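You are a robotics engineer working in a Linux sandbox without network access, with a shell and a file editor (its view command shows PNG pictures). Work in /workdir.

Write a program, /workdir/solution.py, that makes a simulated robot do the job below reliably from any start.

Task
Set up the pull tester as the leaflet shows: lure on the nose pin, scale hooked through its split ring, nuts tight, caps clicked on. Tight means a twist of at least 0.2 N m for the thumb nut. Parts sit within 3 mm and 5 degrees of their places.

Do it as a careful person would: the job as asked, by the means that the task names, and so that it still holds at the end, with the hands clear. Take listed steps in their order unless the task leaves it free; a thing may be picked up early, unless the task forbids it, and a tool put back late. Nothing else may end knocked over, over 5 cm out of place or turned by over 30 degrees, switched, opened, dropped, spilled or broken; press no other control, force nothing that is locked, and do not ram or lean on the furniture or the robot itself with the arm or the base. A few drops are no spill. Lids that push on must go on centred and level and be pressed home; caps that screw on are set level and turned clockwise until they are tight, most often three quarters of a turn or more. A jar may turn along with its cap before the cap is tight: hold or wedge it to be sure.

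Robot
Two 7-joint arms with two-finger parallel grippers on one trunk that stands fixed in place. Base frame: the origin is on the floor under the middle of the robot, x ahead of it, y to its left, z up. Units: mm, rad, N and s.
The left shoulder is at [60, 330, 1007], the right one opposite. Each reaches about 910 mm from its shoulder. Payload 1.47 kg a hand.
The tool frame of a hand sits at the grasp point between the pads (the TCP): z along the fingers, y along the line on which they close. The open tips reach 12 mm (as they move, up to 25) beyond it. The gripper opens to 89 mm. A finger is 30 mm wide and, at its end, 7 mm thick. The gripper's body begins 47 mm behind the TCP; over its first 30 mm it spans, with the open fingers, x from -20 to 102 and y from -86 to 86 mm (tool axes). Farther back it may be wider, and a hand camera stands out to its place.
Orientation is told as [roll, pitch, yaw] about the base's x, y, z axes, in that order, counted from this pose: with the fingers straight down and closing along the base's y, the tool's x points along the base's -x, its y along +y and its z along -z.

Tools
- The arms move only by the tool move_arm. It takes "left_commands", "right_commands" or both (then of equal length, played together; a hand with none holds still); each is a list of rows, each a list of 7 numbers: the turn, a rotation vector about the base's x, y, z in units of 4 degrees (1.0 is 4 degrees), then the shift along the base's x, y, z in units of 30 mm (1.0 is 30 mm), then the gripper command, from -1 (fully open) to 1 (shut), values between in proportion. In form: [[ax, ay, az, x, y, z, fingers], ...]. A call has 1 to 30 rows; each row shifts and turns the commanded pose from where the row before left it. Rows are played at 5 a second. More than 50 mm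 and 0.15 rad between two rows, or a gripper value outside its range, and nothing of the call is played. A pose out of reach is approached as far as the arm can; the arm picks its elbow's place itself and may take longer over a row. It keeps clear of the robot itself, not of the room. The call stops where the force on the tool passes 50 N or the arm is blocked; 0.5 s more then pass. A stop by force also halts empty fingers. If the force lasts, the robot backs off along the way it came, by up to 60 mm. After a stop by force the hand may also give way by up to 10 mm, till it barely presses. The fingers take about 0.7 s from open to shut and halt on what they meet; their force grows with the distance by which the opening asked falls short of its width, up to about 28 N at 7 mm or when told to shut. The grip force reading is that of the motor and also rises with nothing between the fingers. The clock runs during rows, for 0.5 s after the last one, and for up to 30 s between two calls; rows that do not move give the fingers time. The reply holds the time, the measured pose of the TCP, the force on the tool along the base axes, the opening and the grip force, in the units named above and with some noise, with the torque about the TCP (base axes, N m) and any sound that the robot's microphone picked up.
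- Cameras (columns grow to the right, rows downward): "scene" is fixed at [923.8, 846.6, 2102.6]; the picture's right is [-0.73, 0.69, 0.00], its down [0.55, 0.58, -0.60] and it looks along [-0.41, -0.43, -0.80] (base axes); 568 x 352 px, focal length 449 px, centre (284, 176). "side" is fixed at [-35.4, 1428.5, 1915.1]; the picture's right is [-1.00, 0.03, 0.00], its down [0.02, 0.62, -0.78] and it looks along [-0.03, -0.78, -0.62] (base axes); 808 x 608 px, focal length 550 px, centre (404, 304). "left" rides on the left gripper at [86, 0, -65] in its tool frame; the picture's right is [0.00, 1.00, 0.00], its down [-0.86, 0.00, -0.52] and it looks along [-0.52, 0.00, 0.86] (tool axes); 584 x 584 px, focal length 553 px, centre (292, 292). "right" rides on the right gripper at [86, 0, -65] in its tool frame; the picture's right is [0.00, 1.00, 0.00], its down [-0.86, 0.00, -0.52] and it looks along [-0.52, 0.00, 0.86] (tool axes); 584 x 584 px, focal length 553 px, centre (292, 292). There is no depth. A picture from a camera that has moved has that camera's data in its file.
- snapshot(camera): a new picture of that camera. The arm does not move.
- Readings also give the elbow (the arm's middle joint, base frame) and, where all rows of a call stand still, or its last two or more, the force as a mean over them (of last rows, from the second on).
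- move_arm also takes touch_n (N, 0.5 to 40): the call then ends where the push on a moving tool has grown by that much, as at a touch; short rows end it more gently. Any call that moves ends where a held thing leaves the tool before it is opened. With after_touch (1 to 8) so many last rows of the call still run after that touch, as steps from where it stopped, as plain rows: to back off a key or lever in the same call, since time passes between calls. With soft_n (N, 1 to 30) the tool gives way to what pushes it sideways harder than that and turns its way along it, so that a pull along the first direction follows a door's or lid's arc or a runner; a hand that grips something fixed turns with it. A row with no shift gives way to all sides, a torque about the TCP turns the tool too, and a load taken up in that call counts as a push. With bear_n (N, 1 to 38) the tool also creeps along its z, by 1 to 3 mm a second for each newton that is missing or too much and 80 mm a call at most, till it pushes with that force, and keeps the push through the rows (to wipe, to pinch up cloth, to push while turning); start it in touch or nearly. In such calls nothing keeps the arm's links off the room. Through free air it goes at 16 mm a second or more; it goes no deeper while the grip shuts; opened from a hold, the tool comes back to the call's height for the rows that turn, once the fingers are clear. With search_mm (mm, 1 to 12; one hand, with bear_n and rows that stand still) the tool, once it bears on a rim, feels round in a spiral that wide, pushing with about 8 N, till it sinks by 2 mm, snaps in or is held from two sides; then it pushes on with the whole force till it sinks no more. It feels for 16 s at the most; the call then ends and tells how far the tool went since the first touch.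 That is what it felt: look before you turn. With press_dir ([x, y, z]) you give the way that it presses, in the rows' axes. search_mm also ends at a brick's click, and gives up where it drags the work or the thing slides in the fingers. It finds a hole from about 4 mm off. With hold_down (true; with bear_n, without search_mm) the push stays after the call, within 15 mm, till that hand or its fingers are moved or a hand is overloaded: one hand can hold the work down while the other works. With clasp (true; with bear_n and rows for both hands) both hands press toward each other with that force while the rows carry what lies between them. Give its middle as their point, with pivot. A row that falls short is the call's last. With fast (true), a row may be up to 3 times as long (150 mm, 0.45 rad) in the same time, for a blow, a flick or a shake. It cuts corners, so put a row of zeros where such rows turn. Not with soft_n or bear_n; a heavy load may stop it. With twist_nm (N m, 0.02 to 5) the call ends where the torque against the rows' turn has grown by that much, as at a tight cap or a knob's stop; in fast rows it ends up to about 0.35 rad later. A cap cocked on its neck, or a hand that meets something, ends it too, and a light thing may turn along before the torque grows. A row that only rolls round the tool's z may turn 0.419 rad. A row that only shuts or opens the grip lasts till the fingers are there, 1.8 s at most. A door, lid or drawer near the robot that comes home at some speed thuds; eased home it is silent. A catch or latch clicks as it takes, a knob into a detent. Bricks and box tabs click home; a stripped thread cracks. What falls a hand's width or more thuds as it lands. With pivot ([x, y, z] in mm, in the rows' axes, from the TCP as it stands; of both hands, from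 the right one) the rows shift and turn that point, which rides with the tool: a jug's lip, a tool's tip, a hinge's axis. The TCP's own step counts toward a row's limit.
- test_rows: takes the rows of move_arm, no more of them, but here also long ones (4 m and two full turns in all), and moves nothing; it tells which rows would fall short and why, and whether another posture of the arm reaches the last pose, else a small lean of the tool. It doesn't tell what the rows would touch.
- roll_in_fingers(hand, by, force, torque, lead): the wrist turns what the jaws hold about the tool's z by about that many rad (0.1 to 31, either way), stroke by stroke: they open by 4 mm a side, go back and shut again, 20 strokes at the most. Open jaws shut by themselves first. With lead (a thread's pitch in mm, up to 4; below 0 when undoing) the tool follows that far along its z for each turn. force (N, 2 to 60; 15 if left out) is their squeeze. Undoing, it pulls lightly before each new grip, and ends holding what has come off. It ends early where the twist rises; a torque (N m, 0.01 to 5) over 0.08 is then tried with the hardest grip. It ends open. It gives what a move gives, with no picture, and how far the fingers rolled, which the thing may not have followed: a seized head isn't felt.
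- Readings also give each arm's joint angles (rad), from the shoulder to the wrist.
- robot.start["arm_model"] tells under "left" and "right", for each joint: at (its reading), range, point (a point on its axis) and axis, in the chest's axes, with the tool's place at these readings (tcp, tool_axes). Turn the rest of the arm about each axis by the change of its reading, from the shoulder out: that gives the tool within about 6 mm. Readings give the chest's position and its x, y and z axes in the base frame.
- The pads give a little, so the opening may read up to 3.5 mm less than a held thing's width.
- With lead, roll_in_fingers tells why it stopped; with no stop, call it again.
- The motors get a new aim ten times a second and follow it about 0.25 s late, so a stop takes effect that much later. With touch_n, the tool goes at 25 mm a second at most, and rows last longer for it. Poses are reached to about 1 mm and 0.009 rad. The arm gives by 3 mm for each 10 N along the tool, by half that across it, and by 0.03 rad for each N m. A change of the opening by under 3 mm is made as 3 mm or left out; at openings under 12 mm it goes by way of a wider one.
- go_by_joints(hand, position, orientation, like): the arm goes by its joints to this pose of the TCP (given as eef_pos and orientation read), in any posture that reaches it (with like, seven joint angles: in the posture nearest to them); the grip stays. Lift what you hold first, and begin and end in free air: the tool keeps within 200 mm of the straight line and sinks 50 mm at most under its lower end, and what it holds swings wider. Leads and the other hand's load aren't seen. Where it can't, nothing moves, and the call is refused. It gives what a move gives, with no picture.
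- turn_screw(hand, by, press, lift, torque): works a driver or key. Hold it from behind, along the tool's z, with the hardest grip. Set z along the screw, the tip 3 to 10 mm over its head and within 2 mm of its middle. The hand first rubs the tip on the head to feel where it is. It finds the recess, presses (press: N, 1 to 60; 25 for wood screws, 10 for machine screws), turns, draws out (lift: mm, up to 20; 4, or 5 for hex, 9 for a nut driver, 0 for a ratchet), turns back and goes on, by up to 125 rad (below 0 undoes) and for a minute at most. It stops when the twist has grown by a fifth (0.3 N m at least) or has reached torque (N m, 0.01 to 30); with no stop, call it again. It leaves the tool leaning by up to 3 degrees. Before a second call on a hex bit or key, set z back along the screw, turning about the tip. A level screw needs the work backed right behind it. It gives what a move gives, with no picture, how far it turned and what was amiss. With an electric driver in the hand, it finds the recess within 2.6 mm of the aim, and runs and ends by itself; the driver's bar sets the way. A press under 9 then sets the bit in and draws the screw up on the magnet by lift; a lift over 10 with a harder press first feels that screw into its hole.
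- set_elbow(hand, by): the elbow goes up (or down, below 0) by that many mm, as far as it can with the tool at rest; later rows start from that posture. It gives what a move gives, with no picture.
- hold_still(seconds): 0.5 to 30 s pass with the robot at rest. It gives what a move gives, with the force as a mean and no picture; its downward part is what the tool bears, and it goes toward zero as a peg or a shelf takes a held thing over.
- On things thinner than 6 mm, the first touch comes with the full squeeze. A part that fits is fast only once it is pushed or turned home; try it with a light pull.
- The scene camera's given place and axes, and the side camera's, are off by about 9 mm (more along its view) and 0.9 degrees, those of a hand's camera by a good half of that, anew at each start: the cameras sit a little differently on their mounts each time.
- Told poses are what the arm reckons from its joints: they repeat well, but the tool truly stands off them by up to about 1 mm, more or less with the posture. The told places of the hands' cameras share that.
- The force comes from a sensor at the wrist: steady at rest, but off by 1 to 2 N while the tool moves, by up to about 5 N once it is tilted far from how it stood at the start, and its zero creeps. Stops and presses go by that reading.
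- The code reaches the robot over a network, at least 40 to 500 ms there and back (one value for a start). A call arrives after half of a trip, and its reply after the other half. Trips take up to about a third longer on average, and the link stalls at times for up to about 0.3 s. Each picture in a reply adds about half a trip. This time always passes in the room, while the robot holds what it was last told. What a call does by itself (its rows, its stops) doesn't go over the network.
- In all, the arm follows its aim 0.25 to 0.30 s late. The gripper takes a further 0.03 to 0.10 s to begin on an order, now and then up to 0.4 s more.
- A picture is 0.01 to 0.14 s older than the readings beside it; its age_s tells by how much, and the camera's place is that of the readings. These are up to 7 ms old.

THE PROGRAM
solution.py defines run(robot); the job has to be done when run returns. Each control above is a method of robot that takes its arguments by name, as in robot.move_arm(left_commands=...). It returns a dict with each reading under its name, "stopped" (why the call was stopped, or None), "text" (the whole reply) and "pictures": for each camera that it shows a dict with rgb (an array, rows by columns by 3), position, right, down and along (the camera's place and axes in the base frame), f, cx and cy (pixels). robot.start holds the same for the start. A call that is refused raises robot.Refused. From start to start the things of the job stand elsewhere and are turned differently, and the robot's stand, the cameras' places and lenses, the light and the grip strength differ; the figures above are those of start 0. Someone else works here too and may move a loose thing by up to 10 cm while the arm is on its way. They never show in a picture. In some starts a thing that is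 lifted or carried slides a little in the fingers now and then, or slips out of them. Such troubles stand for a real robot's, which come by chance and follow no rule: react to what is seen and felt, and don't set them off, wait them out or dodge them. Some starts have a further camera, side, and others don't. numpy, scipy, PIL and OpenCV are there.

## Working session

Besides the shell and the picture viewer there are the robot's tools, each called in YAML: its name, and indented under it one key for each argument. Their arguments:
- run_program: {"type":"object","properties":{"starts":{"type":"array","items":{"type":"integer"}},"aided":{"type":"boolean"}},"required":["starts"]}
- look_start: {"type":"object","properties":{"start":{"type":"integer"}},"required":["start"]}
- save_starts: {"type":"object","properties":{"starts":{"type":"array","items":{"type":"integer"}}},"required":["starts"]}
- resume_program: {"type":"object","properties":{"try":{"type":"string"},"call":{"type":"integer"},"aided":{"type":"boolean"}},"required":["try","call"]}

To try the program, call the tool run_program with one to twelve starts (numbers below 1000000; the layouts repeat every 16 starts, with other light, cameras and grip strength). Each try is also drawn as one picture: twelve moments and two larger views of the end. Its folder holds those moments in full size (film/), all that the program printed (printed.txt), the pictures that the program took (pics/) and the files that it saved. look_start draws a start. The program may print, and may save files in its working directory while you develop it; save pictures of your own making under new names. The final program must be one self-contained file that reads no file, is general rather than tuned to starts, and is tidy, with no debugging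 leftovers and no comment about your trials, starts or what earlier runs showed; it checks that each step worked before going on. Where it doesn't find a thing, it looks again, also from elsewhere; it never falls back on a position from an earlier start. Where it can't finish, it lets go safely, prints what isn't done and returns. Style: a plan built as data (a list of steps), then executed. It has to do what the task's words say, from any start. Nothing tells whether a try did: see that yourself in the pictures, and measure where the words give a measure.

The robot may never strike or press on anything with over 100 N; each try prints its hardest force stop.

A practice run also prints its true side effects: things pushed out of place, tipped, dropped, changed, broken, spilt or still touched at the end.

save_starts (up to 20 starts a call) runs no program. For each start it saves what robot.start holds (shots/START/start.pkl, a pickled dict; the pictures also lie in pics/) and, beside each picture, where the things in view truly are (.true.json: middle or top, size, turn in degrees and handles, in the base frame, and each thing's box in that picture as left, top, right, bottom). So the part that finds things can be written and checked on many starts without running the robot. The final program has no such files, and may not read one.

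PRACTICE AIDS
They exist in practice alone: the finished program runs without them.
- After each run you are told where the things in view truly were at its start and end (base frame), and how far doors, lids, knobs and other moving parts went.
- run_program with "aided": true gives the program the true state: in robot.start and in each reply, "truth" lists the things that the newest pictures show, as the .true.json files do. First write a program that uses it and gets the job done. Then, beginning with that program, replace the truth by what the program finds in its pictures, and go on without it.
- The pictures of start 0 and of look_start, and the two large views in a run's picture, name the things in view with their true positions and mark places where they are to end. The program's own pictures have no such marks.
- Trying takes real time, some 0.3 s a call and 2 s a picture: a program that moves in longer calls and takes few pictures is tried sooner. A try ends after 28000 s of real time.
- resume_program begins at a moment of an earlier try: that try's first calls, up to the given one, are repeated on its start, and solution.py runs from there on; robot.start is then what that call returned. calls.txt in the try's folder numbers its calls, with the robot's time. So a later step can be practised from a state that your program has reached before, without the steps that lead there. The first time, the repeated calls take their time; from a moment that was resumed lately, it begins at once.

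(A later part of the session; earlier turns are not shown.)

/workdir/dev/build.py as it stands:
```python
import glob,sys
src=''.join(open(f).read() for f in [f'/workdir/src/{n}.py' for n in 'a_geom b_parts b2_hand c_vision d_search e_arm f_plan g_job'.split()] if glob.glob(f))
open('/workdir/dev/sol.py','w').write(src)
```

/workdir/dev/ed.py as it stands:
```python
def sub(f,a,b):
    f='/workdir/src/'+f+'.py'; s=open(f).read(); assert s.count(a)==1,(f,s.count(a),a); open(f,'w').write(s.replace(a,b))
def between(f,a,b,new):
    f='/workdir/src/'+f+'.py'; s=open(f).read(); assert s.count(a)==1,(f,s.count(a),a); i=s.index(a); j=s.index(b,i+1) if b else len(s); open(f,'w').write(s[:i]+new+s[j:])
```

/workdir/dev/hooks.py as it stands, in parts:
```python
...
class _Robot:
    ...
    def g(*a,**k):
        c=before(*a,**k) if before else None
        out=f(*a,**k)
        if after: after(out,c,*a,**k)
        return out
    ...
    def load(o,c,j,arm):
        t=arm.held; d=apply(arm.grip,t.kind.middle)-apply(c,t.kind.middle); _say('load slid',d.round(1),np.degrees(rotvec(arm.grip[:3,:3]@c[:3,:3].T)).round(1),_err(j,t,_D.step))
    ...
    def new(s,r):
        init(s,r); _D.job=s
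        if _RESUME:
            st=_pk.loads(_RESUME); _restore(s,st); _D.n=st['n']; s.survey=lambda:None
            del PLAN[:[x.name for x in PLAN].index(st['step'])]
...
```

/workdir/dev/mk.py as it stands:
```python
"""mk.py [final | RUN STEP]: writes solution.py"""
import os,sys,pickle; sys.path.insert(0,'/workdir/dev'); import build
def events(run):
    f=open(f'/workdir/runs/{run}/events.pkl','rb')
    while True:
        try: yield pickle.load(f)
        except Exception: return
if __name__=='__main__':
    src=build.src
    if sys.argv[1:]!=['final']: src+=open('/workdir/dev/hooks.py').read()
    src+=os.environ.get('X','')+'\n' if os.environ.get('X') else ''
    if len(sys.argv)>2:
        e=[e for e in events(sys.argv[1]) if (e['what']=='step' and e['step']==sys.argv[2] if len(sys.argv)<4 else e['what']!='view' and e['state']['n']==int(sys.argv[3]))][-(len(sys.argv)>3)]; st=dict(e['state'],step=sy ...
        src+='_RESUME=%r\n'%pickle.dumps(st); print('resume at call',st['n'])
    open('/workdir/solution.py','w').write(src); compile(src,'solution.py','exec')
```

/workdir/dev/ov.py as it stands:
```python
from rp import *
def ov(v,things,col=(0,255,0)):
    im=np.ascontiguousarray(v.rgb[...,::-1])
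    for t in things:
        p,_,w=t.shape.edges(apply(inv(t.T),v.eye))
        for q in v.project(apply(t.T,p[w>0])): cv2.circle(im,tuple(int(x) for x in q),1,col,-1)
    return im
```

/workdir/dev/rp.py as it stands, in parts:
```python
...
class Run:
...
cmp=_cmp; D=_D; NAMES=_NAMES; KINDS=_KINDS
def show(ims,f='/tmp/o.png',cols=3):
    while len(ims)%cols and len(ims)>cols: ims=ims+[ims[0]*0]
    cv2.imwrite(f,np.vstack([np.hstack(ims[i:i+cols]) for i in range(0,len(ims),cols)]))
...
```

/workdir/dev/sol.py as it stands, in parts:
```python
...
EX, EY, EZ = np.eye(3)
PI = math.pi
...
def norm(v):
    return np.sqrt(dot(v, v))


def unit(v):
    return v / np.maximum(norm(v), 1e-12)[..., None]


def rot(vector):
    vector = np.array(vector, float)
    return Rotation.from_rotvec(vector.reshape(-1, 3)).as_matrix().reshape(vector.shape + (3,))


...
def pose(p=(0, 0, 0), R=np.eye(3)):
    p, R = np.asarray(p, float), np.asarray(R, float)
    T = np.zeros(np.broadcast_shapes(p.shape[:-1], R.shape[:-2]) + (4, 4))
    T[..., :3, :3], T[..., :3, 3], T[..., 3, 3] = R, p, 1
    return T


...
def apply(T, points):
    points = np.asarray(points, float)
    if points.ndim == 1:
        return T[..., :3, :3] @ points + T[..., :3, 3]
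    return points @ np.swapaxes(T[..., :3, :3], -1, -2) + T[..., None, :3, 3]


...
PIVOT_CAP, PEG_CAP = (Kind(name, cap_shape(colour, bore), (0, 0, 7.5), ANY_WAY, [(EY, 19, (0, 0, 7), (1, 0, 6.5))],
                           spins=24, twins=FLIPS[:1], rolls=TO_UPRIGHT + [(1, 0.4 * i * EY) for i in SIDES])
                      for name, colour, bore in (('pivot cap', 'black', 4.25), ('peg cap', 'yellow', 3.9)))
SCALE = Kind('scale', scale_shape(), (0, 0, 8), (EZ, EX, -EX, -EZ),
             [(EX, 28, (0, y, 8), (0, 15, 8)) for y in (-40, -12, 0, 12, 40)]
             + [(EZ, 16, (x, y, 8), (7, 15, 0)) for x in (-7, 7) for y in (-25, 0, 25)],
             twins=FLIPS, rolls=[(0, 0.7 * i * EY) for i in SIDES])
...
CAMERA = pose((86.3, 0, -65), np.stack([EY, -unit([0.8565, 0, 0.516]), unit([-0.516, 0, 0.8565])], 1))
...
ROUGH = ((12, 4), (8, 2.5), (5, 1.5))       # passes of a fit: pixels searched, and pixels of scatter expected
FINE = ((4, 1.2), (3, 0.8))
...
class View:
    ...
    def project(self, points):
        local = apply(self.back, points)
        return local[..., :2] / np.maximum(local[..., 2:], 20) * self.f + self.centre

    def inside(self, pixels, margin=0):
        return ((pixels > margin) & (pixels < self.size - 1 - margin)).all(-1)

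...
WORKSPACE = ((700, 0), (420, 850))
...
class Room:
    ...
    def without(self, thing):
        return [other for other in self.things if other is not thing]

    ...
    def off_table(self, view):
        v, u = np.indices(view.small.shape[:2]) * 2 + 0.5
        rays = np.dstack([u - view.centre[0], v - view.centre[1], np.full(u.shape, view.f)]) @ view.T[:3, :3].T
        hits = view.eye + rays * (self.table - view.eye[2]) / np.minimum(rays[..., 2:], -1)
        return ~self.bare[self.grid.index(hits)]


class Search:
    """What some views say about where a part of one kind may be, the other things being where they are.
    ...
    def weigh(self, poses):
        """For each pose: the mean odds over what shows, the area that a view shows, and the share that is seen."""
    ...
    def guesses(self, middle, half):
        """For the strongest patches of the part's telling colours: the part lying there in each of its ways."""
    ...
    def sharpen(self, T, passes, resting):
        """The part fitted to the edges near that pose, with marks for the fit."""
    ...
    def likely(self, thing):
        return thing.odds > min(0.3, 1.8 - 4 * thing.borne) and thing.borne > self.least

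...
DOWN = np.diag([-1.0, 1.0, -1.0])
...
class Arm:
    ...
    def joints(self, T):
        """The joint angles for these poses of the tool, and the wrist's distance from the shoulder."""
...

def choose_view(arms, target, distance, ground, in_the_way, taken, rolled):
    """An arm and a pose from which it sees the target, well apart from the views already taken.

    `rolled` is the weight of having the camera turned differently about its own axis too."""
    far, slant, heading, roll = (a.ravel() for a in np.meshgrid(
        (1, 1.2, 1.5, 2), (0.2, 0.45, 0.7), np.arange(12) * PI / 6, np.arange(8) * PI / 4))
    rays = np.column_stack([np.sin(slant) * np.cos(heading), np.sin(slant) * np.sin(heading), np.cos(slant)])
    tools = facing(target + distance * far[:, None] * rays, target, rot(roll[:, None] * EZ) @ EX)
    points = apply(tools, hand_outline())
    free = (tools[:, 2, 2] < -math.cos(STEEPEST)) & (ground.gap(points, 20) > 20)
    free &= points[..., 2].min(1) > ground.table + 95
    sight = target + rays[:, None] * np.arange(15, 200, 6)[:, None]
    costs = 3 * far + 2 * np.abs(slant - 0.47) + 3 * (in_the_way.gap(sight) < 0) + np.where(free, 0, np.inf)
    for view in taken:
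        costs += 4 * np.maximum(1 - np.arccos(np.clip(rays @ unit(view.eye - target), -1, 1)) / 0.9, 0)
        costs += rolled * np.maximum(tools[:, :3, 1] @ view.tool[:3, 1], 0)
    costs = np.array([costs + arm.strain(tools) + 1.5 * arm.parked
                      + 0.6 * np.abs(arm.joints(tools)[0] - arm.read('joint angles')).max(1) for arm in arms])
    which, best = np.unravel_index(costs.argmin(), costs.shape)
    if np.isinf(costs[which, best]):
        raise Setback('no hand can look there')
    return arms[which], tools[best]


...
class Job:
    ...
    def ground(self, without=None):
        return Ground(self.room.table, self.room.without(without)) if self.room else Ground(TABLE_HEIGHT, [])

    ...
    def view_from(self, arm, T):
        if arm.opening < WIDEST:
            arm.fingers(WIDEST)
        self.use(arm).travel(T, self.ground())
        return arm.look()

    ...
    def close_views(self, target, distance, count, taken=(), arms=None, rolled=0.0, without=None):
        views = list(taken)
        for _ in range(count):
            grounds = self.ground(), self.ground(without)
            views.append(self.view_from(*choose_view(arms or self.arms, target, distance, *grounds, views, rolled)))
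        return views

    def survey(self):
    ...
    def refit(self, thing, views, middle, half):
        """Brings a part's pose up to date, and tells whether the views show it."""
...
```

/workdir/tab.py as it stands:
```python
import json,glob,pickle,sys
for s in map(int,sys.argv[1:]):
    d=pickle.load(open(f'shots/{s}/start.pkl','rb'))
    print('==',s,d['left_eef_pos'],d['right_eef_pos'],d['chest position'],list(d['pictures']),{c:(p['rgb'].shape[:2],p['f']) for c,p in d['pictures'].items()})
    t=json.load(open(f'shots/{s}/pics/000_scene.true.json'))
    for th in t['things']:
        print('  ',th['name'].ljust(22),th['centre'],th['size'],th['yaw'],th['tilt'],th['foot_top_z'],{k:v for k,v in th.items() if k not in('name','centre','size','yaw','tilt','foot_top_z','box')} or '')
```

View /tmp/o.png

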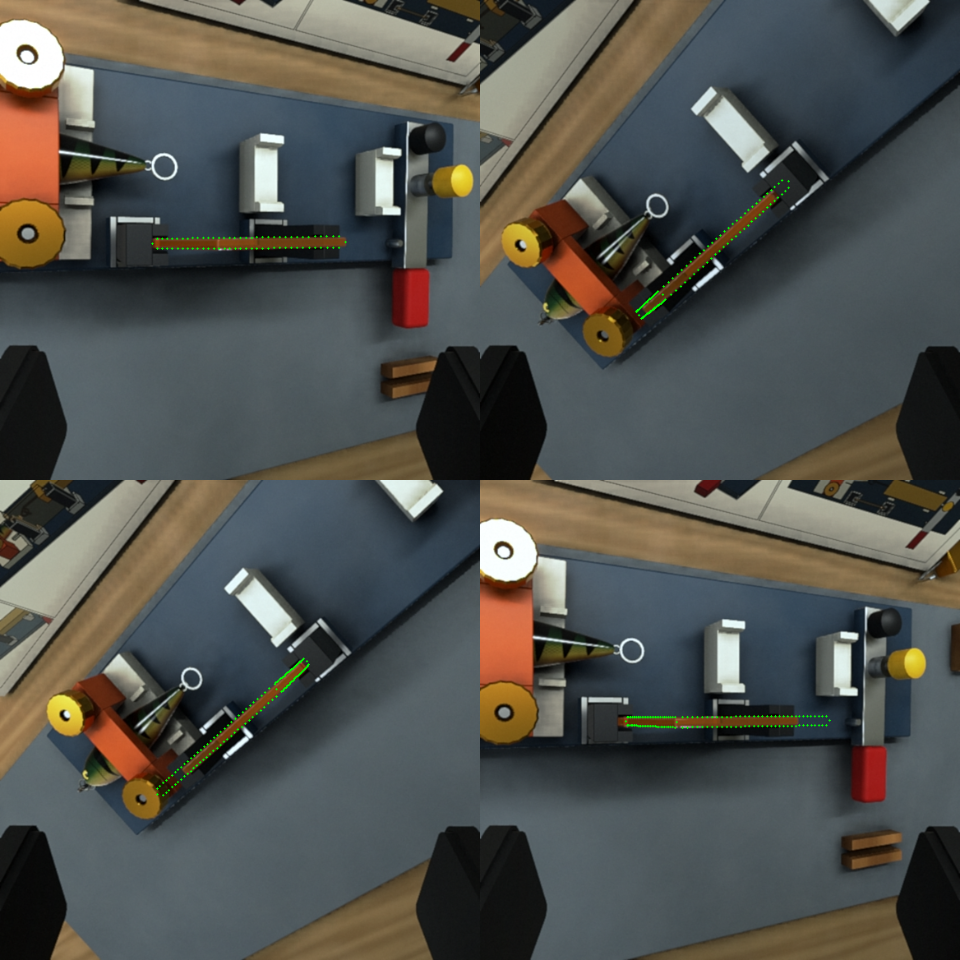

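```bash
cd /workdir/dev; python3 - <<'EOF'
from ed import *
sub('f_plan','''def choose_view(arms, target, distance, ground, in_the_way, taken, rolled):
    """An arm and a pose from which it sees the target, well apart from the views already taken.

    `rolled` is the weight of having the camera turned differently about its own axis too."""
''','''def choose_view(arms, target, distance, ground, in_the_way, taken, rolled, face):
    """An arm and a pose from which it sees the target, well apart from the views already taken.

    `rolled` is the weight of having the camera turned differently about its own axis too;
    `face` is the normal of a face that is not to be seen edge on."""
''')
sub('f_plan','''    for view in taken:
        costs += 4 *''','''    costs += 5 * np.maximum(1 - np.abs(rays @ face) / 0.33, 0)
    for view in taken:
        costs += 4 *''')
sub('g_job','''        views = list(taken)
        for _ in range(count):
            grounds = self.ground(), self.ground(without)
            views.append(self.view_from(*choose_view(arms or self.arms, target, distance, *grounds, views, rolled)))
        return views
''','''        views, grounds = list(taken), (self.ground(), self.ground(without))
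        face = without.T[:3, 0] if without and without.kind.sheet else EZ
        for _ in range(count):
            arm, T = choose_view(arms or self.arms, target, distance, *grounds, views, rolled, face)
            views.append(self.view_from(arm, T))
        return views
''')
EOF
cd ..; python3 dev/build.py; ./dev/x 300 <<'EOF'
for run in ('018_start66','018_start71','018_start78','018_start79','016_start51','016_start57'):
    r=Run(run)
    es=[e for e in r.E if e['what']=='refit' and e['state']['things'][e['thing']][0]=='guard']
    for e in (es[0],es[-1]):
        j=r.job(e); t=j.room.things[e['thing']]; V=[r.view(k) for k in e['views']]
        old=[round(float(unit(v.eye-t.middle)@t.T[:3,0]),2) for v in V]
        a0=j.arms[r.V[e['views'][0]]['arm']=='right']
        for a in j.arms: a.parked=a is not a0; a.readings[a.name+'_joint angles']=a.joints(V[0].tool if a is a0 else pose(a.shoulder+(330,60*a.side,80),rot(PI*EZ)@DOWN))[0]
        W=[]; new=[]
        for k in range(2):
            a,T=choose_view(j.arms,t.middle,205,j.ground(),j.ground(t),W,0,t.T[:3,0])
            class X: pass
            x=X(); x.eye=(T@CAMERA)[:3,3]; x.tool=T; W.append(x); new.append((a.name[0],unit(x.eye-t.middle).round(2).tolist(),round(float(norm(x.eye-t.middle)))))
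        print(run,old,new)
EOF
```

```text
018_start66 [0.21, -0.01] [('r', [0.38, 0.22, 0.9], 205), ('r', [0.32, -0.56, 0.76], 205)]
018_start66 [-0.38, 0.2] [('l', [0.38, 0.22, 0.9], 205), ('l', [-0.38, -0.22, 0.9], 205)]
018_start71 [0.03, -0.22] [('r', [0.43, 0.0, 0.9], 205), ('r', [-0.32, 0.56, 0.76], 205)]
018_start71 [-0.21, 0.01] [('l', [-0.38, 0.22, 0.9], 205), ('l', [0.38, -0.22, 0.9], 205)]
018_start78 [0.02, 0.01] [('l', [-0.38, 0.22, 0.9], 205), ('l', [0.43, 0.0, 0.9], 205)]
018_start78 [-0.21, 0.02] [('l', [-0.38, 0.22, 0.9], 205), ('l', [0.38, -0.22, 0.9], 205)]
018_start79 [-0.04, -0.01] [('l', [0.43, 0.0, 0.9], 205), ('l', [-0.32, -0.56, 0.76], 205)]
018_start79 [-0.41, 0.19] [('l', [0.38, 0.22, 0.9], 205), ('l', [-0.38, -0.22, 0.9], 205)]
016_start51 [-0.45, -0.02] [('r', [0.43, 0.0, 0.9], 205), ('r', [-0.32, 0.56, 0.76], 205)]
016_start51 [-0.2, 0.24] [('l', [0.38, 0.22, 0.9], 205), ('l', [-0.38, -0.22, 0.9], 205)]
016_start57 [0.01, 0.01] [('l', [-0.38, 0.22, 0.9], 205), ('l', [0.43, 0.0, 0.9], 205)]
016_start57 [-0.2, -0.01] [('l', [-0.38, 0.22, 0.9], 205), ('l', [0.38, -0.22, 0.9], 205)]
```

```bash
cd /workdir; cp -r src data/src_020; X="_MAXT=3200; _MAXREAL=7000; _MAXSB=8" python3 dev/mk.py
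```

```text
(no output)
```

run_program:
  starts: [80,84,85,88,89,90,91,93]
  aided: true

```text
start 80: the program ran to its end; ended at 1728 s after 885 calls; force stops 0; side effects: none; picture: runs/020_start80/film.png
truly, at the start (base frame, mm): lure cradle middle [755.0, 275.0, 758.0], turned -90.0 degrees; striped pike lure middle [576.0, 291.0, 759.0], turned -139.0 degrees; clamp bridge middle [595.0, 165.0, 763.0], turned 72.0 degrees; pull lever middle [559.0, -9.0, 767.0], turned -166.0 degrees; brass spring scale middle [710.0, -352.0, 757.0], turned -85.0 degrees; grooved guard post middle [625.0, -10.0, 780.0], turned -90.0 degrees; grooved guard post middle [675.0, -161.0, 780.0], turned -85.0 degrees; amber guard middle [620.0, -155.0, 781.0], turned -90.0 degrees; thumb nut middle [663.0, 309.0, 757.0], turned -102.0 degrees; thumb nut middle [739.0, 356.0, 747.0], turned 77.0 degrees; peg cap middle [585.0, -317.0, 758.0], turned 163.0 degrees; tester board middle [695.0, -30.0, 751.0], turned -90.0 degrees; pull tester bed middle [755.0, -7.0, 782.0], turned -90.0 degrees
truly, at the end (base frame, mm): lure cradle middle [754.0, 101.0, 772.0], turned -90.0 degrees; striped pike lure middle [756.0, 96.0, 785.0], turned -89.0 degrees; clamp bridge middle [754.0, 101.0, 789.0], turned 90.0 degrees; pull lever middle [729.0, -136.0, 785.0], turned -90.0 degrees; brass spring scale middle [755.0, -53.0, 788.0], turned -90.0 degrees; grooved guard post middle [719.0, -21.0, 794.0], turned 90.0 degrees; amber guard middle [719.0, 16.0, 809.0], turned -90.0 degrees; thumb nut middle [787.0, 101.0, 809.0], turned 120.0 degrees; thumb nut middle [723.0, 100.0, 809.0], turned 44.0 degrees; pivot cap middle [785.0, -136.0, 785.0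], turned 50.0 degrees; peg cap middle [756.0, -136.0, 804.0], turned 149.0 degrees
lure: the lure does not go into its place
bridge: the bridge slipped out of the fingers
pivot cap: the pivot cap slipped out of the fingers
pivot cap: no grasp fits the pivot cap where it lies
pivot cap: no grasp fits the pivot cap where it lies
The pull tester is set up.

start 84: the program ran to its end; ended at 1167 s after 678 calls; force stops 0; side effects: none; picture: runs/020_start84/film.png
truly, at the start (base frame, mm): lure cradle middle [705.0, 375.0, 758.0], turned -90.0 degrees; striped pike lure middle [513.0, 381.0, 750.0], turned -87.0 degrees; clamp bridge middle [621.0, 485.0, 753.0], turned -71.0 degrees; pull lever middle [476.0, 95.0, 761.0], turned -163.0 degrees; brass spring scale middle [783.0, -256.0, 754.0], turned -81.0 degrees; grooved guard post middle [575.0, 90.0, 780.0], turned -90.0 degrees; grooved guard post middle [486.0, 200.0, 770.0], turned 39.0 degrees; amber guard middle [570.0, -55.0, 781.0], turned -90.0 degrees; thumb nut middle [759.0, 311.0, 757.0], turned -161.0 degrees; thumb nut middle [607.0, 401.0, 757.0], turned -12.0 degrees; pivot cap middle [614.0, -93.0, 758.0], turned -37.0 degrees; peg cap middle [500.0, -43.0, 748.0], turned 24.0 degrees; tester board middle [645.0, 70.0, 751.0], turned -90.0 degrees; pull tester bed middle [705.0, 93.0, 782.0], turned -90.0 degrees
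truly, at the end (base frame, mm): lure cradle middle [705.0, 201.0, 772.0], turned -90.0 degrees; striped pike lure middle [705.0, 198.0, 785.0], turned -90.0 degrees; clamp bridge middle [705.0, 200.0, 789.0], turned -90.0 degrees; pull lever middle [680.0, -38.0, 785.0], turned -88.0 degrees; brass spring scale middle [706.0, 48.0, 788.0], turned -90.0 degrees; grooved guard post middle [670.0, 153.0, 794.0], turned -89.0 degrees; grooved guard post middle [670.0, 78.0, 794.0], turned 90.0 degrees; amber guard middle [670.0, 115.0, 809.0], turned 91.0 degrees; thumb nut middle [737.0, 201.0, 809.0], turned -72.0 degrees; thumb nut middle [673.0, 200.0, 809.0], turned 100.0 degrees; pivot cap middle [736.0, -36.0, 785.0], turned -149.0 degrees; peg cap middle [706.0, -37.0, 804.0], turned -64.0 degrees
lure: the fingers did not close on the lure
The pull tester is set up.

start 85: the program ran to its end; ended at 1285 s after 744 calls; force stops 0; side effects: none; picture: runs/020_start85/film.png
truly, at the start (base frame, mm): lure cradle middle [705.0, 375.0, 758.0], turned -90.0 degrees; striped pike lure middle [600.0, 212.0, 759.0], turned -90.0 degrees; clamp bridge middle [690.0, 306.0, 763.0], turned -90.0 degrees; pull lever middle [660.0, -176.0, 771.0], turned 0.0 degrees; brass spring scale middle [667.0, -309.0, 754.0], turned 7.0 degrees; grooved guard post middle [575.0, 90.0, 780.0], turned -90.0 degrees; grooved guard post middle [499.0, 28.0, 770.0], turned -18.0 degrees; amber guard middle [570.0, -55.0, 781.0], turned -90.0 degrees; thumb nut middle [621.0, 347.0, 757.0], turned -103.0 degrees; thumb nut middle [546.0, 250.0, 757.0], turned -123.0 degrees; pivot cap middle [787.0, -188.0, 748.0], turned -96.0 degrees; peg cap middle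 [489.0, -91.0, 748.0], turned -130.0 degrees; tester board middle [645.0, 70.0, 751.0], turned -90.0 degrees
truly, at the end (base frame, mm): lure cradle middle [705.0, 201.0, 772.0], turned -90.0 degrees; striped pike lure middle [706.0, 197.0, 785.0], turned -90.0 degrees; clamp bridge middle [705.0, 200.0, 789.0], turned -90.0 degrees; pull lever middle [680.0, -37.0, 785.0], turned -89.0 degrees; brass spring scale middle [707.0, 47.0, 788.0], turned -90.0 degrees; grooved guard post middle [670.0, 153.0, 794.0], turned -90.0 degrees; grooved guard post middle [670.0, 79.0, 794.0], turned 90.0 degrees; amber guard middle [670.0, 116.0, 809.0], turned -90.0 degrees; thumb nut middle [737.0, 201.0, 809.0], turned 174.0 degrees; thumb nut middle [673.0, 201.0, 809.0], turned -133.0 degrees; pivot cap middle [736.0, -36.0, 785.0], turned -86.0 degrees; peg cap middle [706.0, -37.0, 804.0], turned -62.0 degrees
far nut: the thumb nut slipped out of the fingers
right post: the post slipped out of the fingers
The pull tester is set up.

start 88: the program ran to its end; ended at 1362 s after 818 calls; force stops 0; side effects: none; picture: runs/020_start88/film.png
truly, at the start (base frame, mm): lure cradle middle [705.0, 325.0, 758.0], turned -90.0 degrees; striped pike lure middle [620.0, 143.0, 759.0], turned -95.0 degrees; clamp bridge middle [648.0, 463.0, 753.0], turned -95.0 degrees; pull lever middle [660.0, -226.0, 771.0], turned 0.0 degrees; brass spring scale middle [730.0, -235.0, 766.0], turned -90.0 degrees; grooved guard post middle [575.0, 40.0, 780.0], turned -90.0 degrees; grooved guard post middle [671.0, -329.0, 780.0], turned -172.0 degrees; amber guard middle [570.0, -105.0, 781.0], turned -90.0 degrees; thumb nut middle [493.0, 78.0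, 747.0], turned 56.0 degrees; thumb nut middle [572.0, 337.0, 757.0], turned -61.0 degrees; pivot cap middle [793.0, -299.0, 748.0], turned 82.0 degrees; peg cap middle [514.0, 35.0, 748.0], turned 136.0 degrees; tester board middle [645.0, 20.0, 751.0], turned -90.0 degrees; pull tester bed middle [705.0, 43.0, 782.0], turned -90.0 degrees
truly, at the end (base frame, mm): lure cradle middle [706.0, 151.0, 772.0], turned -90.0 degrees; striped pike lure middle [707.0, 146.0, 785.0], turned -89.0 degrees; clamp bridge middle [706.0, 151.0, 789.0], turned -90.0 degrees; pull lever middle [681.0, -86.0, 785.0], turned -90.0 degrees; brass spring scale middle [707.0, -3.0, 788.0], turned -91.0 degrees; grooved guard post middle [670.0, 103.0, 794.0], turned -90.0 degrees; grooved guard post middle [670.0, 28.0, 794.0], turned 90.0 degrees; amber guard middle [670.0, 65.0, 809.0], turned -90.0 degrees; thumb nut middle [674.0, 151.0, 809.0], turned 45.0 degrees; thumb nut middle [738.0, 151.0, 809.0], turned -175.0 degrees; pivot cap middle [737.0, -86.0, 785.0], turned 107.0 degrees; peg cap middle [707.0, -86.0, 804.0], turned 32.0 degrees
bridge: the bridge slipped out of the fingers
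far nut: the thumb nut is no longer where it was
guard: the guard does not go into its place
The pull tester is set up.

start 89: the program ran to its end; ended at 2058 s after 1088 calls; force stops 0; side effects: none; picture: runs/020_start89/film.png
truly, at the start (base frame, mm): lure cradle middle [705.0, 325.0, 758.0], turned -90.0 degrees; striped pike lure middle [520.0, 144.0, 758.0], turned -7.0 degrees; clamp bridge middle [537.0, 392.0, 751.0], turned 99.0 degrees; pull lever middle [555.0, -209.0, 771.0], turned -94.0 degrees; brass spring scale middle [652.0, -376.0, 754.0], turned 15.0 degrees; grooved guard post middle [575.0, 40.0, 780.0], turned -90.0 degrees; grooved guard post middle [546.0, 5.0, 780.0], turned -91.0 degrees; amber guard middle [570.0, -105.0, 781.0], turned -90.0 degrees; thumb nut middle [619.0, 209.0, 757.0], turned 148.0 degrees; thumb nut middle [803.0, 270.0, 747.0], turned 150.0 degrees; pivot cap middle [484.0, 100.0, 748.0], turned 15.0 degrees; peg cap middle [623.0, -135.0, 758.0], turned -47.0 degrees; tester board middle [645.0, 20.0, 751.0], turned -90.0 degrees; pull tester bed middle [705.0, 43.0, 782.0], turned -90.0 degrees
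truly, at the end (base frame, mm): lure cradle middle [705.0, 150.0, 772.0], turned -90.0 degrees; striped pike lure middle [706.0, 147.0, 785.0], turned -91.0 degrees; clamp bridge middle [706.0, 151.0, 789.0], turned 90.0 degrees; pull lever middle [679.0, -87.0, 785.0], turned -90.0 degrees; brass spring scale middle [706.0, -2.0, 788.0], turned -90.0 degrees; grooved guard post middle [669.0, 103.0, 794.0], turned -90.0 degrees; grooved guard post middle [670.0, 28.0, 794.0], turned 90.0 degrees; amber guard middle [669.0, 65.0, 809.0], turned 90.0 degrees; thumb nut middle [737.0, 150.0, 809.0], turned -111.0 degrees; thumb nut middle [673.0, 150.0, 809.0], turned -177.0 degrees; pivot cap middle [466.0, 22.0, 748.0], turned 15.0 degrees; peg cap middle [706.0, -86.0, 804.0], turned 54.0 degrees
pivot cap: the pivot cap is no longer where it was
pivot cap: no grasp fits the pivot cap where it lies
pivot cap: no grasp fits the pivot cap where it lies
pivot cap: no grasp fits the pivot cap where it lies
pivot cap: no grasp fits the pivot cap where it lies
pivot cap: the pivot cap can be neither gripped nor pushed free
pivot cap: no grasp fits the pivot cap where it lies
pivot cap: no grasp fits the pivot cap where it lies
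The pull tester is set up.

start 90: the program ran to its end; ended at 1619 s after 827 calls; force stops 0; side effects: none; picture: runs/020_start90/film.png
truly, at the start (base frame, mm): lure cradle middle [705.0, 125.0, 758.0], turned -90.0 degrees; striped pike lure middle [600.0, -38.0, 759.0], turned -90.0 degrees; clamp bridge middle [478.0, 110.0, 753.0], turned -166.0 degrees; pull lever middle [478.0, -227.0, 761.0], turned -151.0 degrees; brass spring scale middle [809.0, -501.0, 748.0], turned 113.0 degrees; grooved guard post middle [575.0, -160.0, 780.0], turned -90.0 degrees; grooved guard post middle [559.0, -70.0, 780.0], turned -143.0 degrees; amber guard middle [570.0, -305.0, 781.0], turned -90.0 degrees; thumb nut middle [591.0, 212.0, 747.0], turned -46.0 degrees; thumb nut middle [753.0, 59.0, 757.0], turned 104.0 degrees; pivot cap middle [546.0, -456.0, 758.0], turned 13.0 degrees; peg cap middle [635.0, -457.0, 758.0], turned 48.0 degrees; tester board middle [645.0, -180.0, 751.0], turned -90.0 degrees; pull tester bed middle [705.0, -157.0, 782.0], turned -90.0 degrees; pull tester leaflet middle [906.0, -166.0, 873.0], turned -94.0 degrees
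truly, at the end (base frame, mm): lure cradle middle [705.0, -50.0, 772.0], turned -90.0 degrees; striped pike lure middle [706.0, -53.0, 785.0], turned -90.0 degrees; clamp bridge middle [705.0, -50.0, 789.0], turned -90.0 degrees; pull lever middle [679.0, -287.0, 785.0], turned -89.0 degrees; brass spring scale middle [706.0, -203.0, 788.0], turned -90.0 degrees; grooved guard post middle [669.0, -98.0, 794.0], turned -90.0 degrees; grooved guard post middle [669.0, -172.0, 794.0], turned 90.0 degrees; thumb nut middle [673.0, -50.0, 809.0], turned 71.0 degrees; thumb nut middle [737.0, -50.0, 809.0], turned 97.0 degrees
guard: the guard slipped out of the fingers
The pull tester is set up.

start 91: the program ran to its end; ended at 1760 s after 930 calls; force stops 0; side effects: none; picture: runs/020_start91/film.png
truly, at the start (base frame, mm): lure cradle middle [705.0, 325.0, 758.0], turned -90.0 degrees; striped pike lure middle [494.0, 28.0, 749.0], turned -97.0 degrees; clamp bridge middle [629.0, 453.0, 753.0], turned 158.0 degrees; pull lever middle [643.0, -294.0, 771.0], turned 16.0 degrees; brass spring scale middle [615.0, -49.0, 758.0], turned 87.0 degrees; grooved guard post middle [575.0, 40.0, 780.0], turned -90.0 degrees; grooved guard post middle [526.0, -179.0, 780.0], turned -130.0 degrees; amber guard middle [570.0, -105.0, 781.0], turned -90.0 degrees; thumb nut middle [559.0, 217.0, 757.0], turned -36.0 degrees; thumb nut middle [519.0, 383.0, 747.0], turned -167.0 degrees; pivot cap middle [559.0, -223.0, 758.0], turned 158.0 degrees; peg cap middle [574.0, -317.0, 758.0], turned -76.0 degrees; tester board middle [645.0, 20.0, 751.0], turned -90.0 degrees; pull tester bed middle [705.0, 43.0, 782.0], turned -90.0 degrees
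truly, at the end (base frame, mm): lure cradle middle [702.0, 151.0, 772.0], turned -92.0 degrees; striped pike lure middle [702.0, 148.0, 785.0], turned -93.0 degrees; clamp bridge middle [703.0, 151.0, 789.0], turned -92.0 degrees; pull lever middle [669.0, -84.0, 791.0], turned -92.0 degrees; brass spring scale middle [614.0, -49.0, 758.0], turned 86.0 degrees; grooved guard post middle [575.0, 40.0, 780.0], turned -90.0 degrees; grooved guard post middle [526.0, -179.0, 780.0], turned -130.0 degrees; amber guard middle [570.0, -105.0, 781.0], turned -90.0 degrees; thumb nut middle [735.0, 150.0, 809.0], turned 174.0 degrees; thumb nut middle [671.0, 152.0, 809.0], turned -105.0 degrees
bridge: the bridge slipped out of the fingers
lever: the lever does not go into its place
lever: the lever does not go into its place
lever: the lever does not go into its place
lever: the lever does not go into its place
lever: the lever does not go into its place
lever: the lever does not go into its place
Stopped: dev: too many setbacks.
Not done: lever, pivot cap, scale, peg cap, left post, right post, guard, lever, scale

start 93: the program ran to its end; ended at 1289 s after 740 calls; force stops 0; side effects: none; picture: runs/020_start93/film.png
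truly, at the start (base frame, mm): lure cradle middle [705.0, 225.0, 758.0], turned -90.0 degrees; striped pike lure middle [496.0, 43.0, 752.0], turned -17.0 degrees; clamp bridge middle [690.0, 156.0, 763.0], turned -90.0 degrees; pull lever middle [625.0, -323.0, 771.0], turned 50.0 degrees; brass spring scale middle [654.0, -445.0, 751.0], turned 178.0 degrees; grooved guard post middle [575.0, -60.0, 780.0], turned -90.0 degrees; grooved guard post middle [600.0, -167.0, 780.0], turned 33.0 degrees; amber guard middle [570.0, -205.0, 781.0], turned -90.0 degrees; thumb nut middle [517.0, -51.0, 751.0], turned -101.0 degrees; thumb nut middle [555.0, 260.0, 757.0], turned -77.0 degrees; pivot cap middle [511.0, -172.0, 749.0], turned 92.0 degrees; peg cap middle [793.0, -394.0, 748.0], turned 52.0 degrees; tester board middle [645.0, -80.0, 751.0], turned -90.0 degrees; pull tester bed middle [705.0, -57.0, 782.0], turned -90.0 degrees; pull tester leaflet middle [891.0, -77.0, 873.0], turned -86.0 degrees
truly, at the end (base frame, mm): lure cradle middle [705.0, 51.0, 772.0], turned -90.0 degrees; striped pike lure middle [706.0, 48.0, 785.0], turned -90.0 degrees; clamp bridge middle [706.0, 50.0, 789.0], turned -90.0 degrees; pull lever middle [679.0, -189.0, 785.0], turned -88.0 degrees; brass spring scale middle [705.0, -102.0, 788.0], turned -90.0 degrees; grooved guard post middle [669.0, 3.0, 794.0], turned -90.0 degrees; grooved guard post middle [670.0, -72.0, 794.0], turned 91.0 degrees; amber guard middle [669.0, -35.0, 809.0], turned -89.0 degrees; thumb nut middle [737.0, 51.0, 809.0], turned 90.0 degrees; thumb nut middle [673.0, 50.0, 809.0], turned -87.0 degrees; pivot cap middle [736.0, -186.0, 785.0], turned -32.0 degrees; peg cap middle [706.0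, -187.0, 804.0], turned 159.0 degrees
bridge: the bridge is no longer where it was
The pull tester is set up.
```

```bash
cd /workdir; L(){ awk -v a="===== $2" -v b="===== $3" '$0~a{f=1} $0~b&&f{exit} f' runs/$1/mylog.txt | cut -c1-${5:-180} | head -$4; echo; }; L 020_start91 lever "pivot cap" 34; awk '$1>=440 && $1<=475' runs/020_start91/mycalls.txt | cut -c1-200 | head -0; L 020_start89 "pivot cap" scale 32; tail -12 runs/020_start90/mylog.txt | cut -c1-150
```

```text
389 768s 116c  ===== lever
396 780s 117c  refit lever at [ 643.  -294.   771.6] tilt 0.1 /0 err [-0.  -0.   0.6] dyaw -0 moved 1.3
396 780s 119c  carry right w 19.7 lean 10>10 tip [5.3 0.  5.3] last
410 813s 120c  load slid [-0.4  0.1 -0.2] [-0.1 -0.1  0.3] off [-0.4 -0.6 30.1] [ 0.1  0.4 -0.2]
410 813s 121c  bed moved [ 0.15 -0.24 -0.51 -0.12] now [705.08  43.05 763.91]
414 819s 121c  load slid [ 0.2 -0.1 -0.6] [-0.1 -0.3  0.2] off [ 0.9 -0.2  7.6] [ 0.   0.5 -0.3]
416 821s 121c  load slid [-0.1 -0.1 -0.2] [-0.2 -0.6  0.1] off [-0.3  0.1 29.4] [-0.2  1.3 -0.5]
420 828s 121c  load slid [ 0.1 -0.1 -0.6] [ 0.2 -0.6  0.1] off [0.8 0.1 6. ] [0.4 0.6 0. ]
420 828s 122c  bed moved [ 0.17  0.3   0.07 -0.19] now [705.43  43.14 764.  ]
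422 830s 122c  load slid [-0.2 -0.1 -0.1] [-0.  -0.5 -0. ] off [ 0.7  0.  29.5] [0.4 1.1 0.2]
425 853s 122c    > the right tool went since the first touch: [0.2, 0.9, -2.2]
428 855s 122c  load slid [-0.4 -0.  -0.6] [ 0.1 -0.7 -0.1] off [-0.1  1.1  1.6] [-0.5  2.1 -1.1]
428 855s 122c  bed moved [-0.49 -0.29  0.15  0.1 ] now [704.95  42.66 764.06]
437 869s 126c  refit lever at [679.6 -86.9 789.9] tilt 4.7 /5 err [ 0.6 -0.9 -0.1] dyaw -0 moved 2.7
437 869s 127c  sits? off [0.2 1.1 4. ] [-0.3  4.7 -1. ]
437 869s 127c  carry right w 19.7 lean -5>-10 tip [5.3 0.  5.3] last
449 897s 129c  load slid [0.  0.2 0.3] [-0.4 -0.3 -0.1] off [-0.7 -0.3 28.3] [ 0.3 -0.6  0.3]
449 897s 129c  bed moved [-0.01  0.86 -0.09  0.15] now [705.1   43.33 763.97]
453 903s 129c  load slid [ 0.1  0.1 -0.2] [ 0.6  0.2 -0.1] off [-0.4 -0.1  5.8] [-0.5  0.4  0. ]
455 905s 129c  load slid [ 0.3  0.  -0.3] [-0. -0. -0.] off [-0.9 -0.3 30.3] [-0.5  0.4  0. ]
459 912s 130c  load slid [ 0.3 -0.  -0.9] [ 0.3  0.7 -0.1] off [-0.8 -0.4  4.3] [-0.3  0.9 -0. ]
461 915s 130c  load slid [ 0.  -0.  -0.2] [0.  0.2 0. ] off [-1.2 -0.7 30.9] [-0.3  1.1 -0. ]
464 938s 130c    > the right tool went since the first touch: [-2.2, 1.0, -3.8]
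467 941s 131c  load slid [-1.2  0.1 -5.3] [-0.6  5.1  0.4] off [-2.5  0.3  5.1] [ 0.6  4.8 -0.3]
467 941s 131c  bed moved [-1.09  0.11 -0.04 -0.39] now [703.85  43.33 763.87]
469 944s 131c  load slid [0.3 0.  0.9] [-0.2 -1.  -0. ] off [-6.4  0.2 20.6] [0.6 5.  0.6]
469 944s 132c  bed moved [-3.35  0.8   0.23 -1.29] now [700.5   44.15 764.1 ]
470 947s 132c  SETBACK the lever does not go into its place
475 956s 133c  load slid [0.  0.1 0.1] [-0.  -0.2  0. ] off [ 8.7 -0.9 25.1] [-0.2  4.3  0.8]
476 958s 133c  SETBACK something lies where the lever was to be set down
486 973s 135c  FIND BED
486 973s 135c  SWEEP []
514 1012s 141c  bed moved [ 2.03 -2.54 -0.44 -1.23] now [700.19  43.78 763.55]
514 1012s 141c  bed now bed at [700.2  43.8 781.6] tilt 0.0 /0 err [ 0.2 -0.2 -0.4] dyaw 0

467 815s 117c  ===== pivot cap
474 824s 119c  refit pivot cap at [484.1 100.1 747.2] tilt 0.0 /0 err [ 0.1  0.1 -0.8] dyaw 0 moved 0.5
474 824s 120c  carry right w 19 lean 10>10 tip [5.1 0.  7. ] last
478 833s 121c  confirm False [-0.4 -0.1 -0.3]
478 833s 121c  SETBACK the pivot cap is no longer where it was
488 846s 122c  LOST pivot cap [484. 100. 746.]
492 850s 128c  LOST pivot cap [484. 100. 746.]
492 850s 128c  SWEEP ['pivot cap']
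520 893s 161c  found pivot cap [693. -52. 764.] 0.2/0.49
526 928s 165c  LOST pivot cap [693. -52. 764.]
529 937s 189c  refit pivot cap at [ 562.8 -100.   756.1] tilt 69.4 /0 err [  96.8 -122.     8.1] dyaw 0 BAD moved 139.4
536 967s 190c  bed moved [0.49 1.32 0.   0.5 ] now [705.75  44.72 763.78]
536 967s 191c  LOST pivot cap [ 562. -100.  756.]
539 972s 206c  LOST pivot cap [ 562. -100.  756.]
539 972s 206c  SWEEP ['pivot cap']
567 1021s 224c  SWEEP ['pivot cap']
595 1071s 258c  found pivot cap [ 646. -106.  745.] 0.9/0.50
602 1108s 260c  bed moved [-0.35 -1.26  0.31 -0.59] now [705.41  43.45 764.1 ]
602 1108s 261c  LOST pivot cap [ 646. -106.  745.]
606 1114s 267c  LOST pivot cap [ 646. -106.  745.]
606 1114s 267c  SWEEP ['pivot cap']
634 1156s 291c  found pivot cap [669.  29. 776.] 0.7/0.58
640 1181s 298c  refit pivot cap at [669.1  28.6 774.3] tilt 73.9 /0 err [203.1   6.6  26.3] dyaw 0 BAD moved 1.4
640 1181s 300c  SETBACK no grasp fits the pivot cap where it lies
646 1195s 305c  refit pivot cap at [669.3  28.4 771.4] tilt 0.0 /0 err [203.3   6.4  23.4] dyaw 0 BAD moved 3.3
646 1195s 308c  SETBACK no grasp fits the pivot cap where it lies
652 1208s 313c  refit pivot cap at [668.8  28.1 770.7] tilt 5.0 /0 err [202.8   6.1  22.7] dyaw 0 BAD moved 1.0
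652 1208s 315c  SHOVE left lean 9 [[661.0, 20.0, 805.0], [621.0, 20.0, 805.0]] DRAG
660 1233s 316c    > 
668 1244s 321c  LOST pivot cap [669.  28. 770.]
671 1251s 342c  LOST pivot cap [669.  28. 770.]
671 1251s 342c  SWEEP ['pivot cap']

798 1566s 213c  load slid [ 0.2  0.4 -0.2] [-0.1  0.2 -0.3] off [ 0.1 -0.1 53.3] [0.2 0.1 0.2]
798 1566s 213c  bed moved [ 0.08  0.65 -0.02  0.18] now [ 705.51 -156.95  764.21]
803 1577s 214c  load slid [ 0.5 -0.  -0.5] [0.2 0.1 0. ] off [-0.   0.9  0.2] [ 0.1 -0.2  0.4]
812 1591s 218c  refit guard at [ 669.1 -134.7  808.1] tilt 0.2 /0 err [ 0.1  0.3 -0.9] dyaw 0 moved 1.4
812 1591s 218c  sits? off [-0.1  0.7 -1.1] [-0.1 -0.2  0.1]
812 1591s 218c  ===== lever
818 1604s 221c  refit lever at [ 679.6 -286.8  784.9] tilt 1.8 /0 err [ 0.6  0.2 -0.1] dyaw -0 moved 0.2
818 1604s 221c  sits? off [ 0.1  0.2 -0.2] [-1.7  0.5 -0.4]
818 1604s 221c  ===== scale
824 1613s 224c  refit scale at [ 706.4 -202.5  787.2] tilt 0.0 /0 err [ 0.4  0.5 -0.8] dyaw 0 moved 1.3
824 1613s 224c  sits? off [1.  0.8 0.7] [-0.  -0.   0.1]
826 1619s 225c END
```

```bash
cd /workdir; python3 dev/tab.py 11 2>/dev/null | head -16; (cd dev; python3 tab.py 11 | head -16); ./dev/x 200 <<'EOF'
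from ov import ov
r=Run('020_start91',440)
e,j,V,t=r.load('refit',437); j.refit(t,V,*e['args'])
sc=[x for x in j.room.things if x.kind is SCALE][0]; print(cmp(sc), apply(sc.T,sc.shape.cloud)[:,2].max())
show([ov(v,[]) for v in V]+[ov(r.view(414),[sc])])
EOF
```

```text
scale at [613.4 -51.4 757.2] tilt 3.7 /3 err [-1.6 -2.4 -0.8] dyaw -0 BAD 772.7359651513832
python3.13: can't open file '/workdir/dev/tab.py': [Errno 2] No such file or directory
```

View /tmp/o.png

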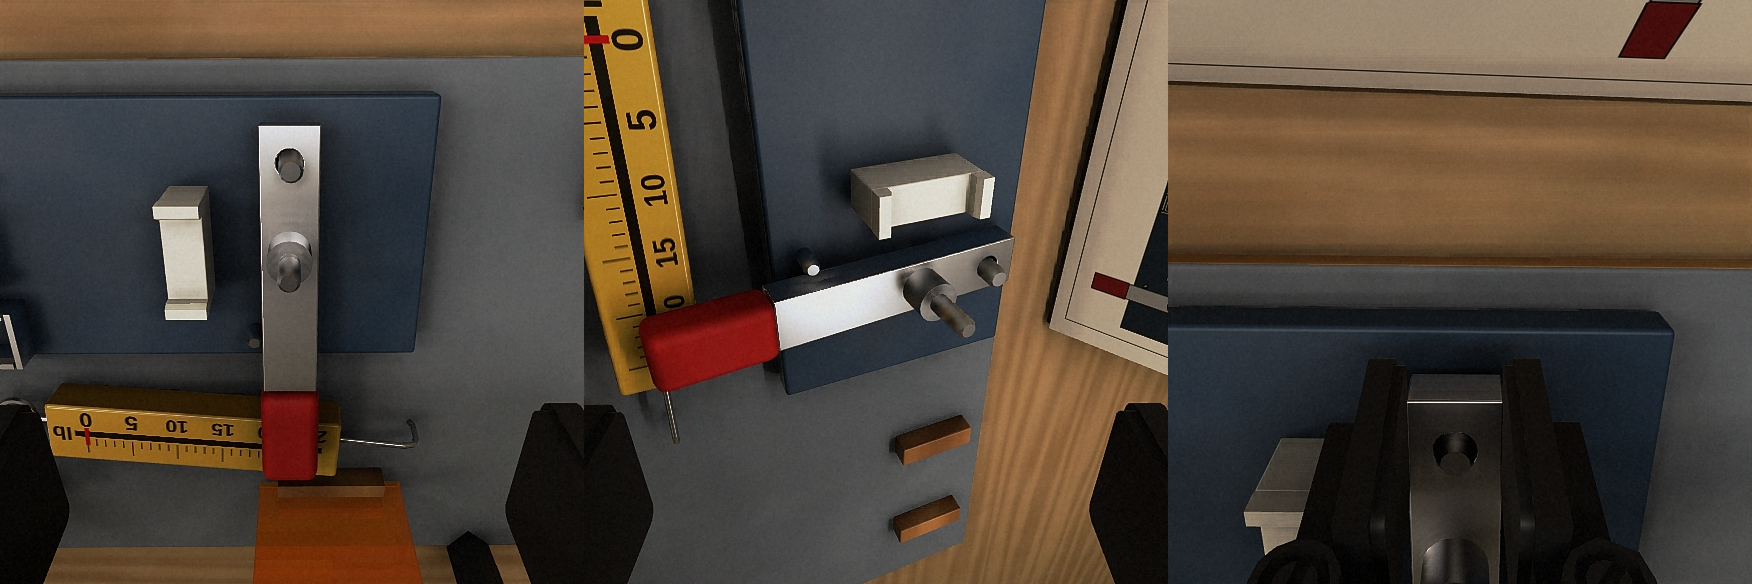

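```bash
cd /workdir; ./dev/x 300 <<'EOF'
from ov import ov
r=Run('020_start89',640)
P=np.array([466,22,748.])
ims=[]
for what,n in (('refit',488),('refit',492),('gather',520),('gather',567),('gather',595)):
    e,j,V,t=r.load(what,n)
    for v in V:
        p=v.project(P)
        if v.inside(p,5):
            im=ov(v,[]); off=cv2.resize(np.uint8(j.room.off_table(v)),(584,584),interpolation=0)
            cs,_=cv2.findContours(off,cv2.RETR_LIST,cv2.CHAIN_APPROX_NONE); im=np.uint8(255*(im/255.)**.7); cv2.drawContours(im,cs,-1,(0,255,0),1)
            im=np.pad(im,((60,60),(60,60),(0,0))); u,w=p.astype(int)+60
            c=cv2.resize(im[w-60:w+60,u-60:u+60],(300,300)); cv2.putText(c,'%d %d'%(n,v.n),(5,20),0,.6,(0,255,255),1); ims.append(c)
    S=Search(PIVOT_CAP,V,j.room,[x for x in j.room.things if x.kind is not PIVOT_CAP])
    T=pose((466,22,740)); th=S.sharpen(T,ROUGH[1:]+FINE,True); print(n,np.round(S.weigh(T),2),'odds %.2f borne %.2f merit %.1f'%(th.odds,th.borne,th.merit),S.likely(th),[apply(g[0],PIVOT_CAP.middle).round()[:2].tolist() for g in S.guesses(*(e['args'][:2] or WORKSPACE))])
show(ims,cols=4)
EOF
```

```text
488 [0. 0. 0.] odds 0.00 borne 0.68 merit 30.7 True []
492 [-0.34 27.26  0.08] odds 0.07 borne 0.68 merit 31.0 True [[530.0, 6.0], [558.0, 42.0]]
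520 [0. 0. 0.] odds 0.00 borne 0.73 merit 22.8 True [[652.0, 106.0], [652.0, 26.0], [652.0, 138.0], [648.0, -106.0], [556.0, -98.0], [680.0, 30.0], [648.0, -70.0], [700.0, -58.0], [688.0, -142.0], [708.0, -278.0]]
567 [0. 0. 0.] odds 0.00 borne 0.73 merit 20.7 True [[656.0, 146.0], [680.0, 30.0], [652.0, 26.0], [648.0, -106.0], [648.0, -74.0], [700.0, -142.0], [736.0, -142.0], [676.0, -142.0], [728.0, -286.0], [652.0, -30.0]]
595 [0. 0. 0.] odds 0.00 borne 0.00 merit 2.0 False [[652.0, 130.0], [648.0, -106.0], [552.0, -114.0], [676.0, 30.0], [652.0, 22.0], [648.0, -70.0], [720.0, 122.0], [652.0, -14.0], [708.0, -278.0], [720.0, -214.0]]
```

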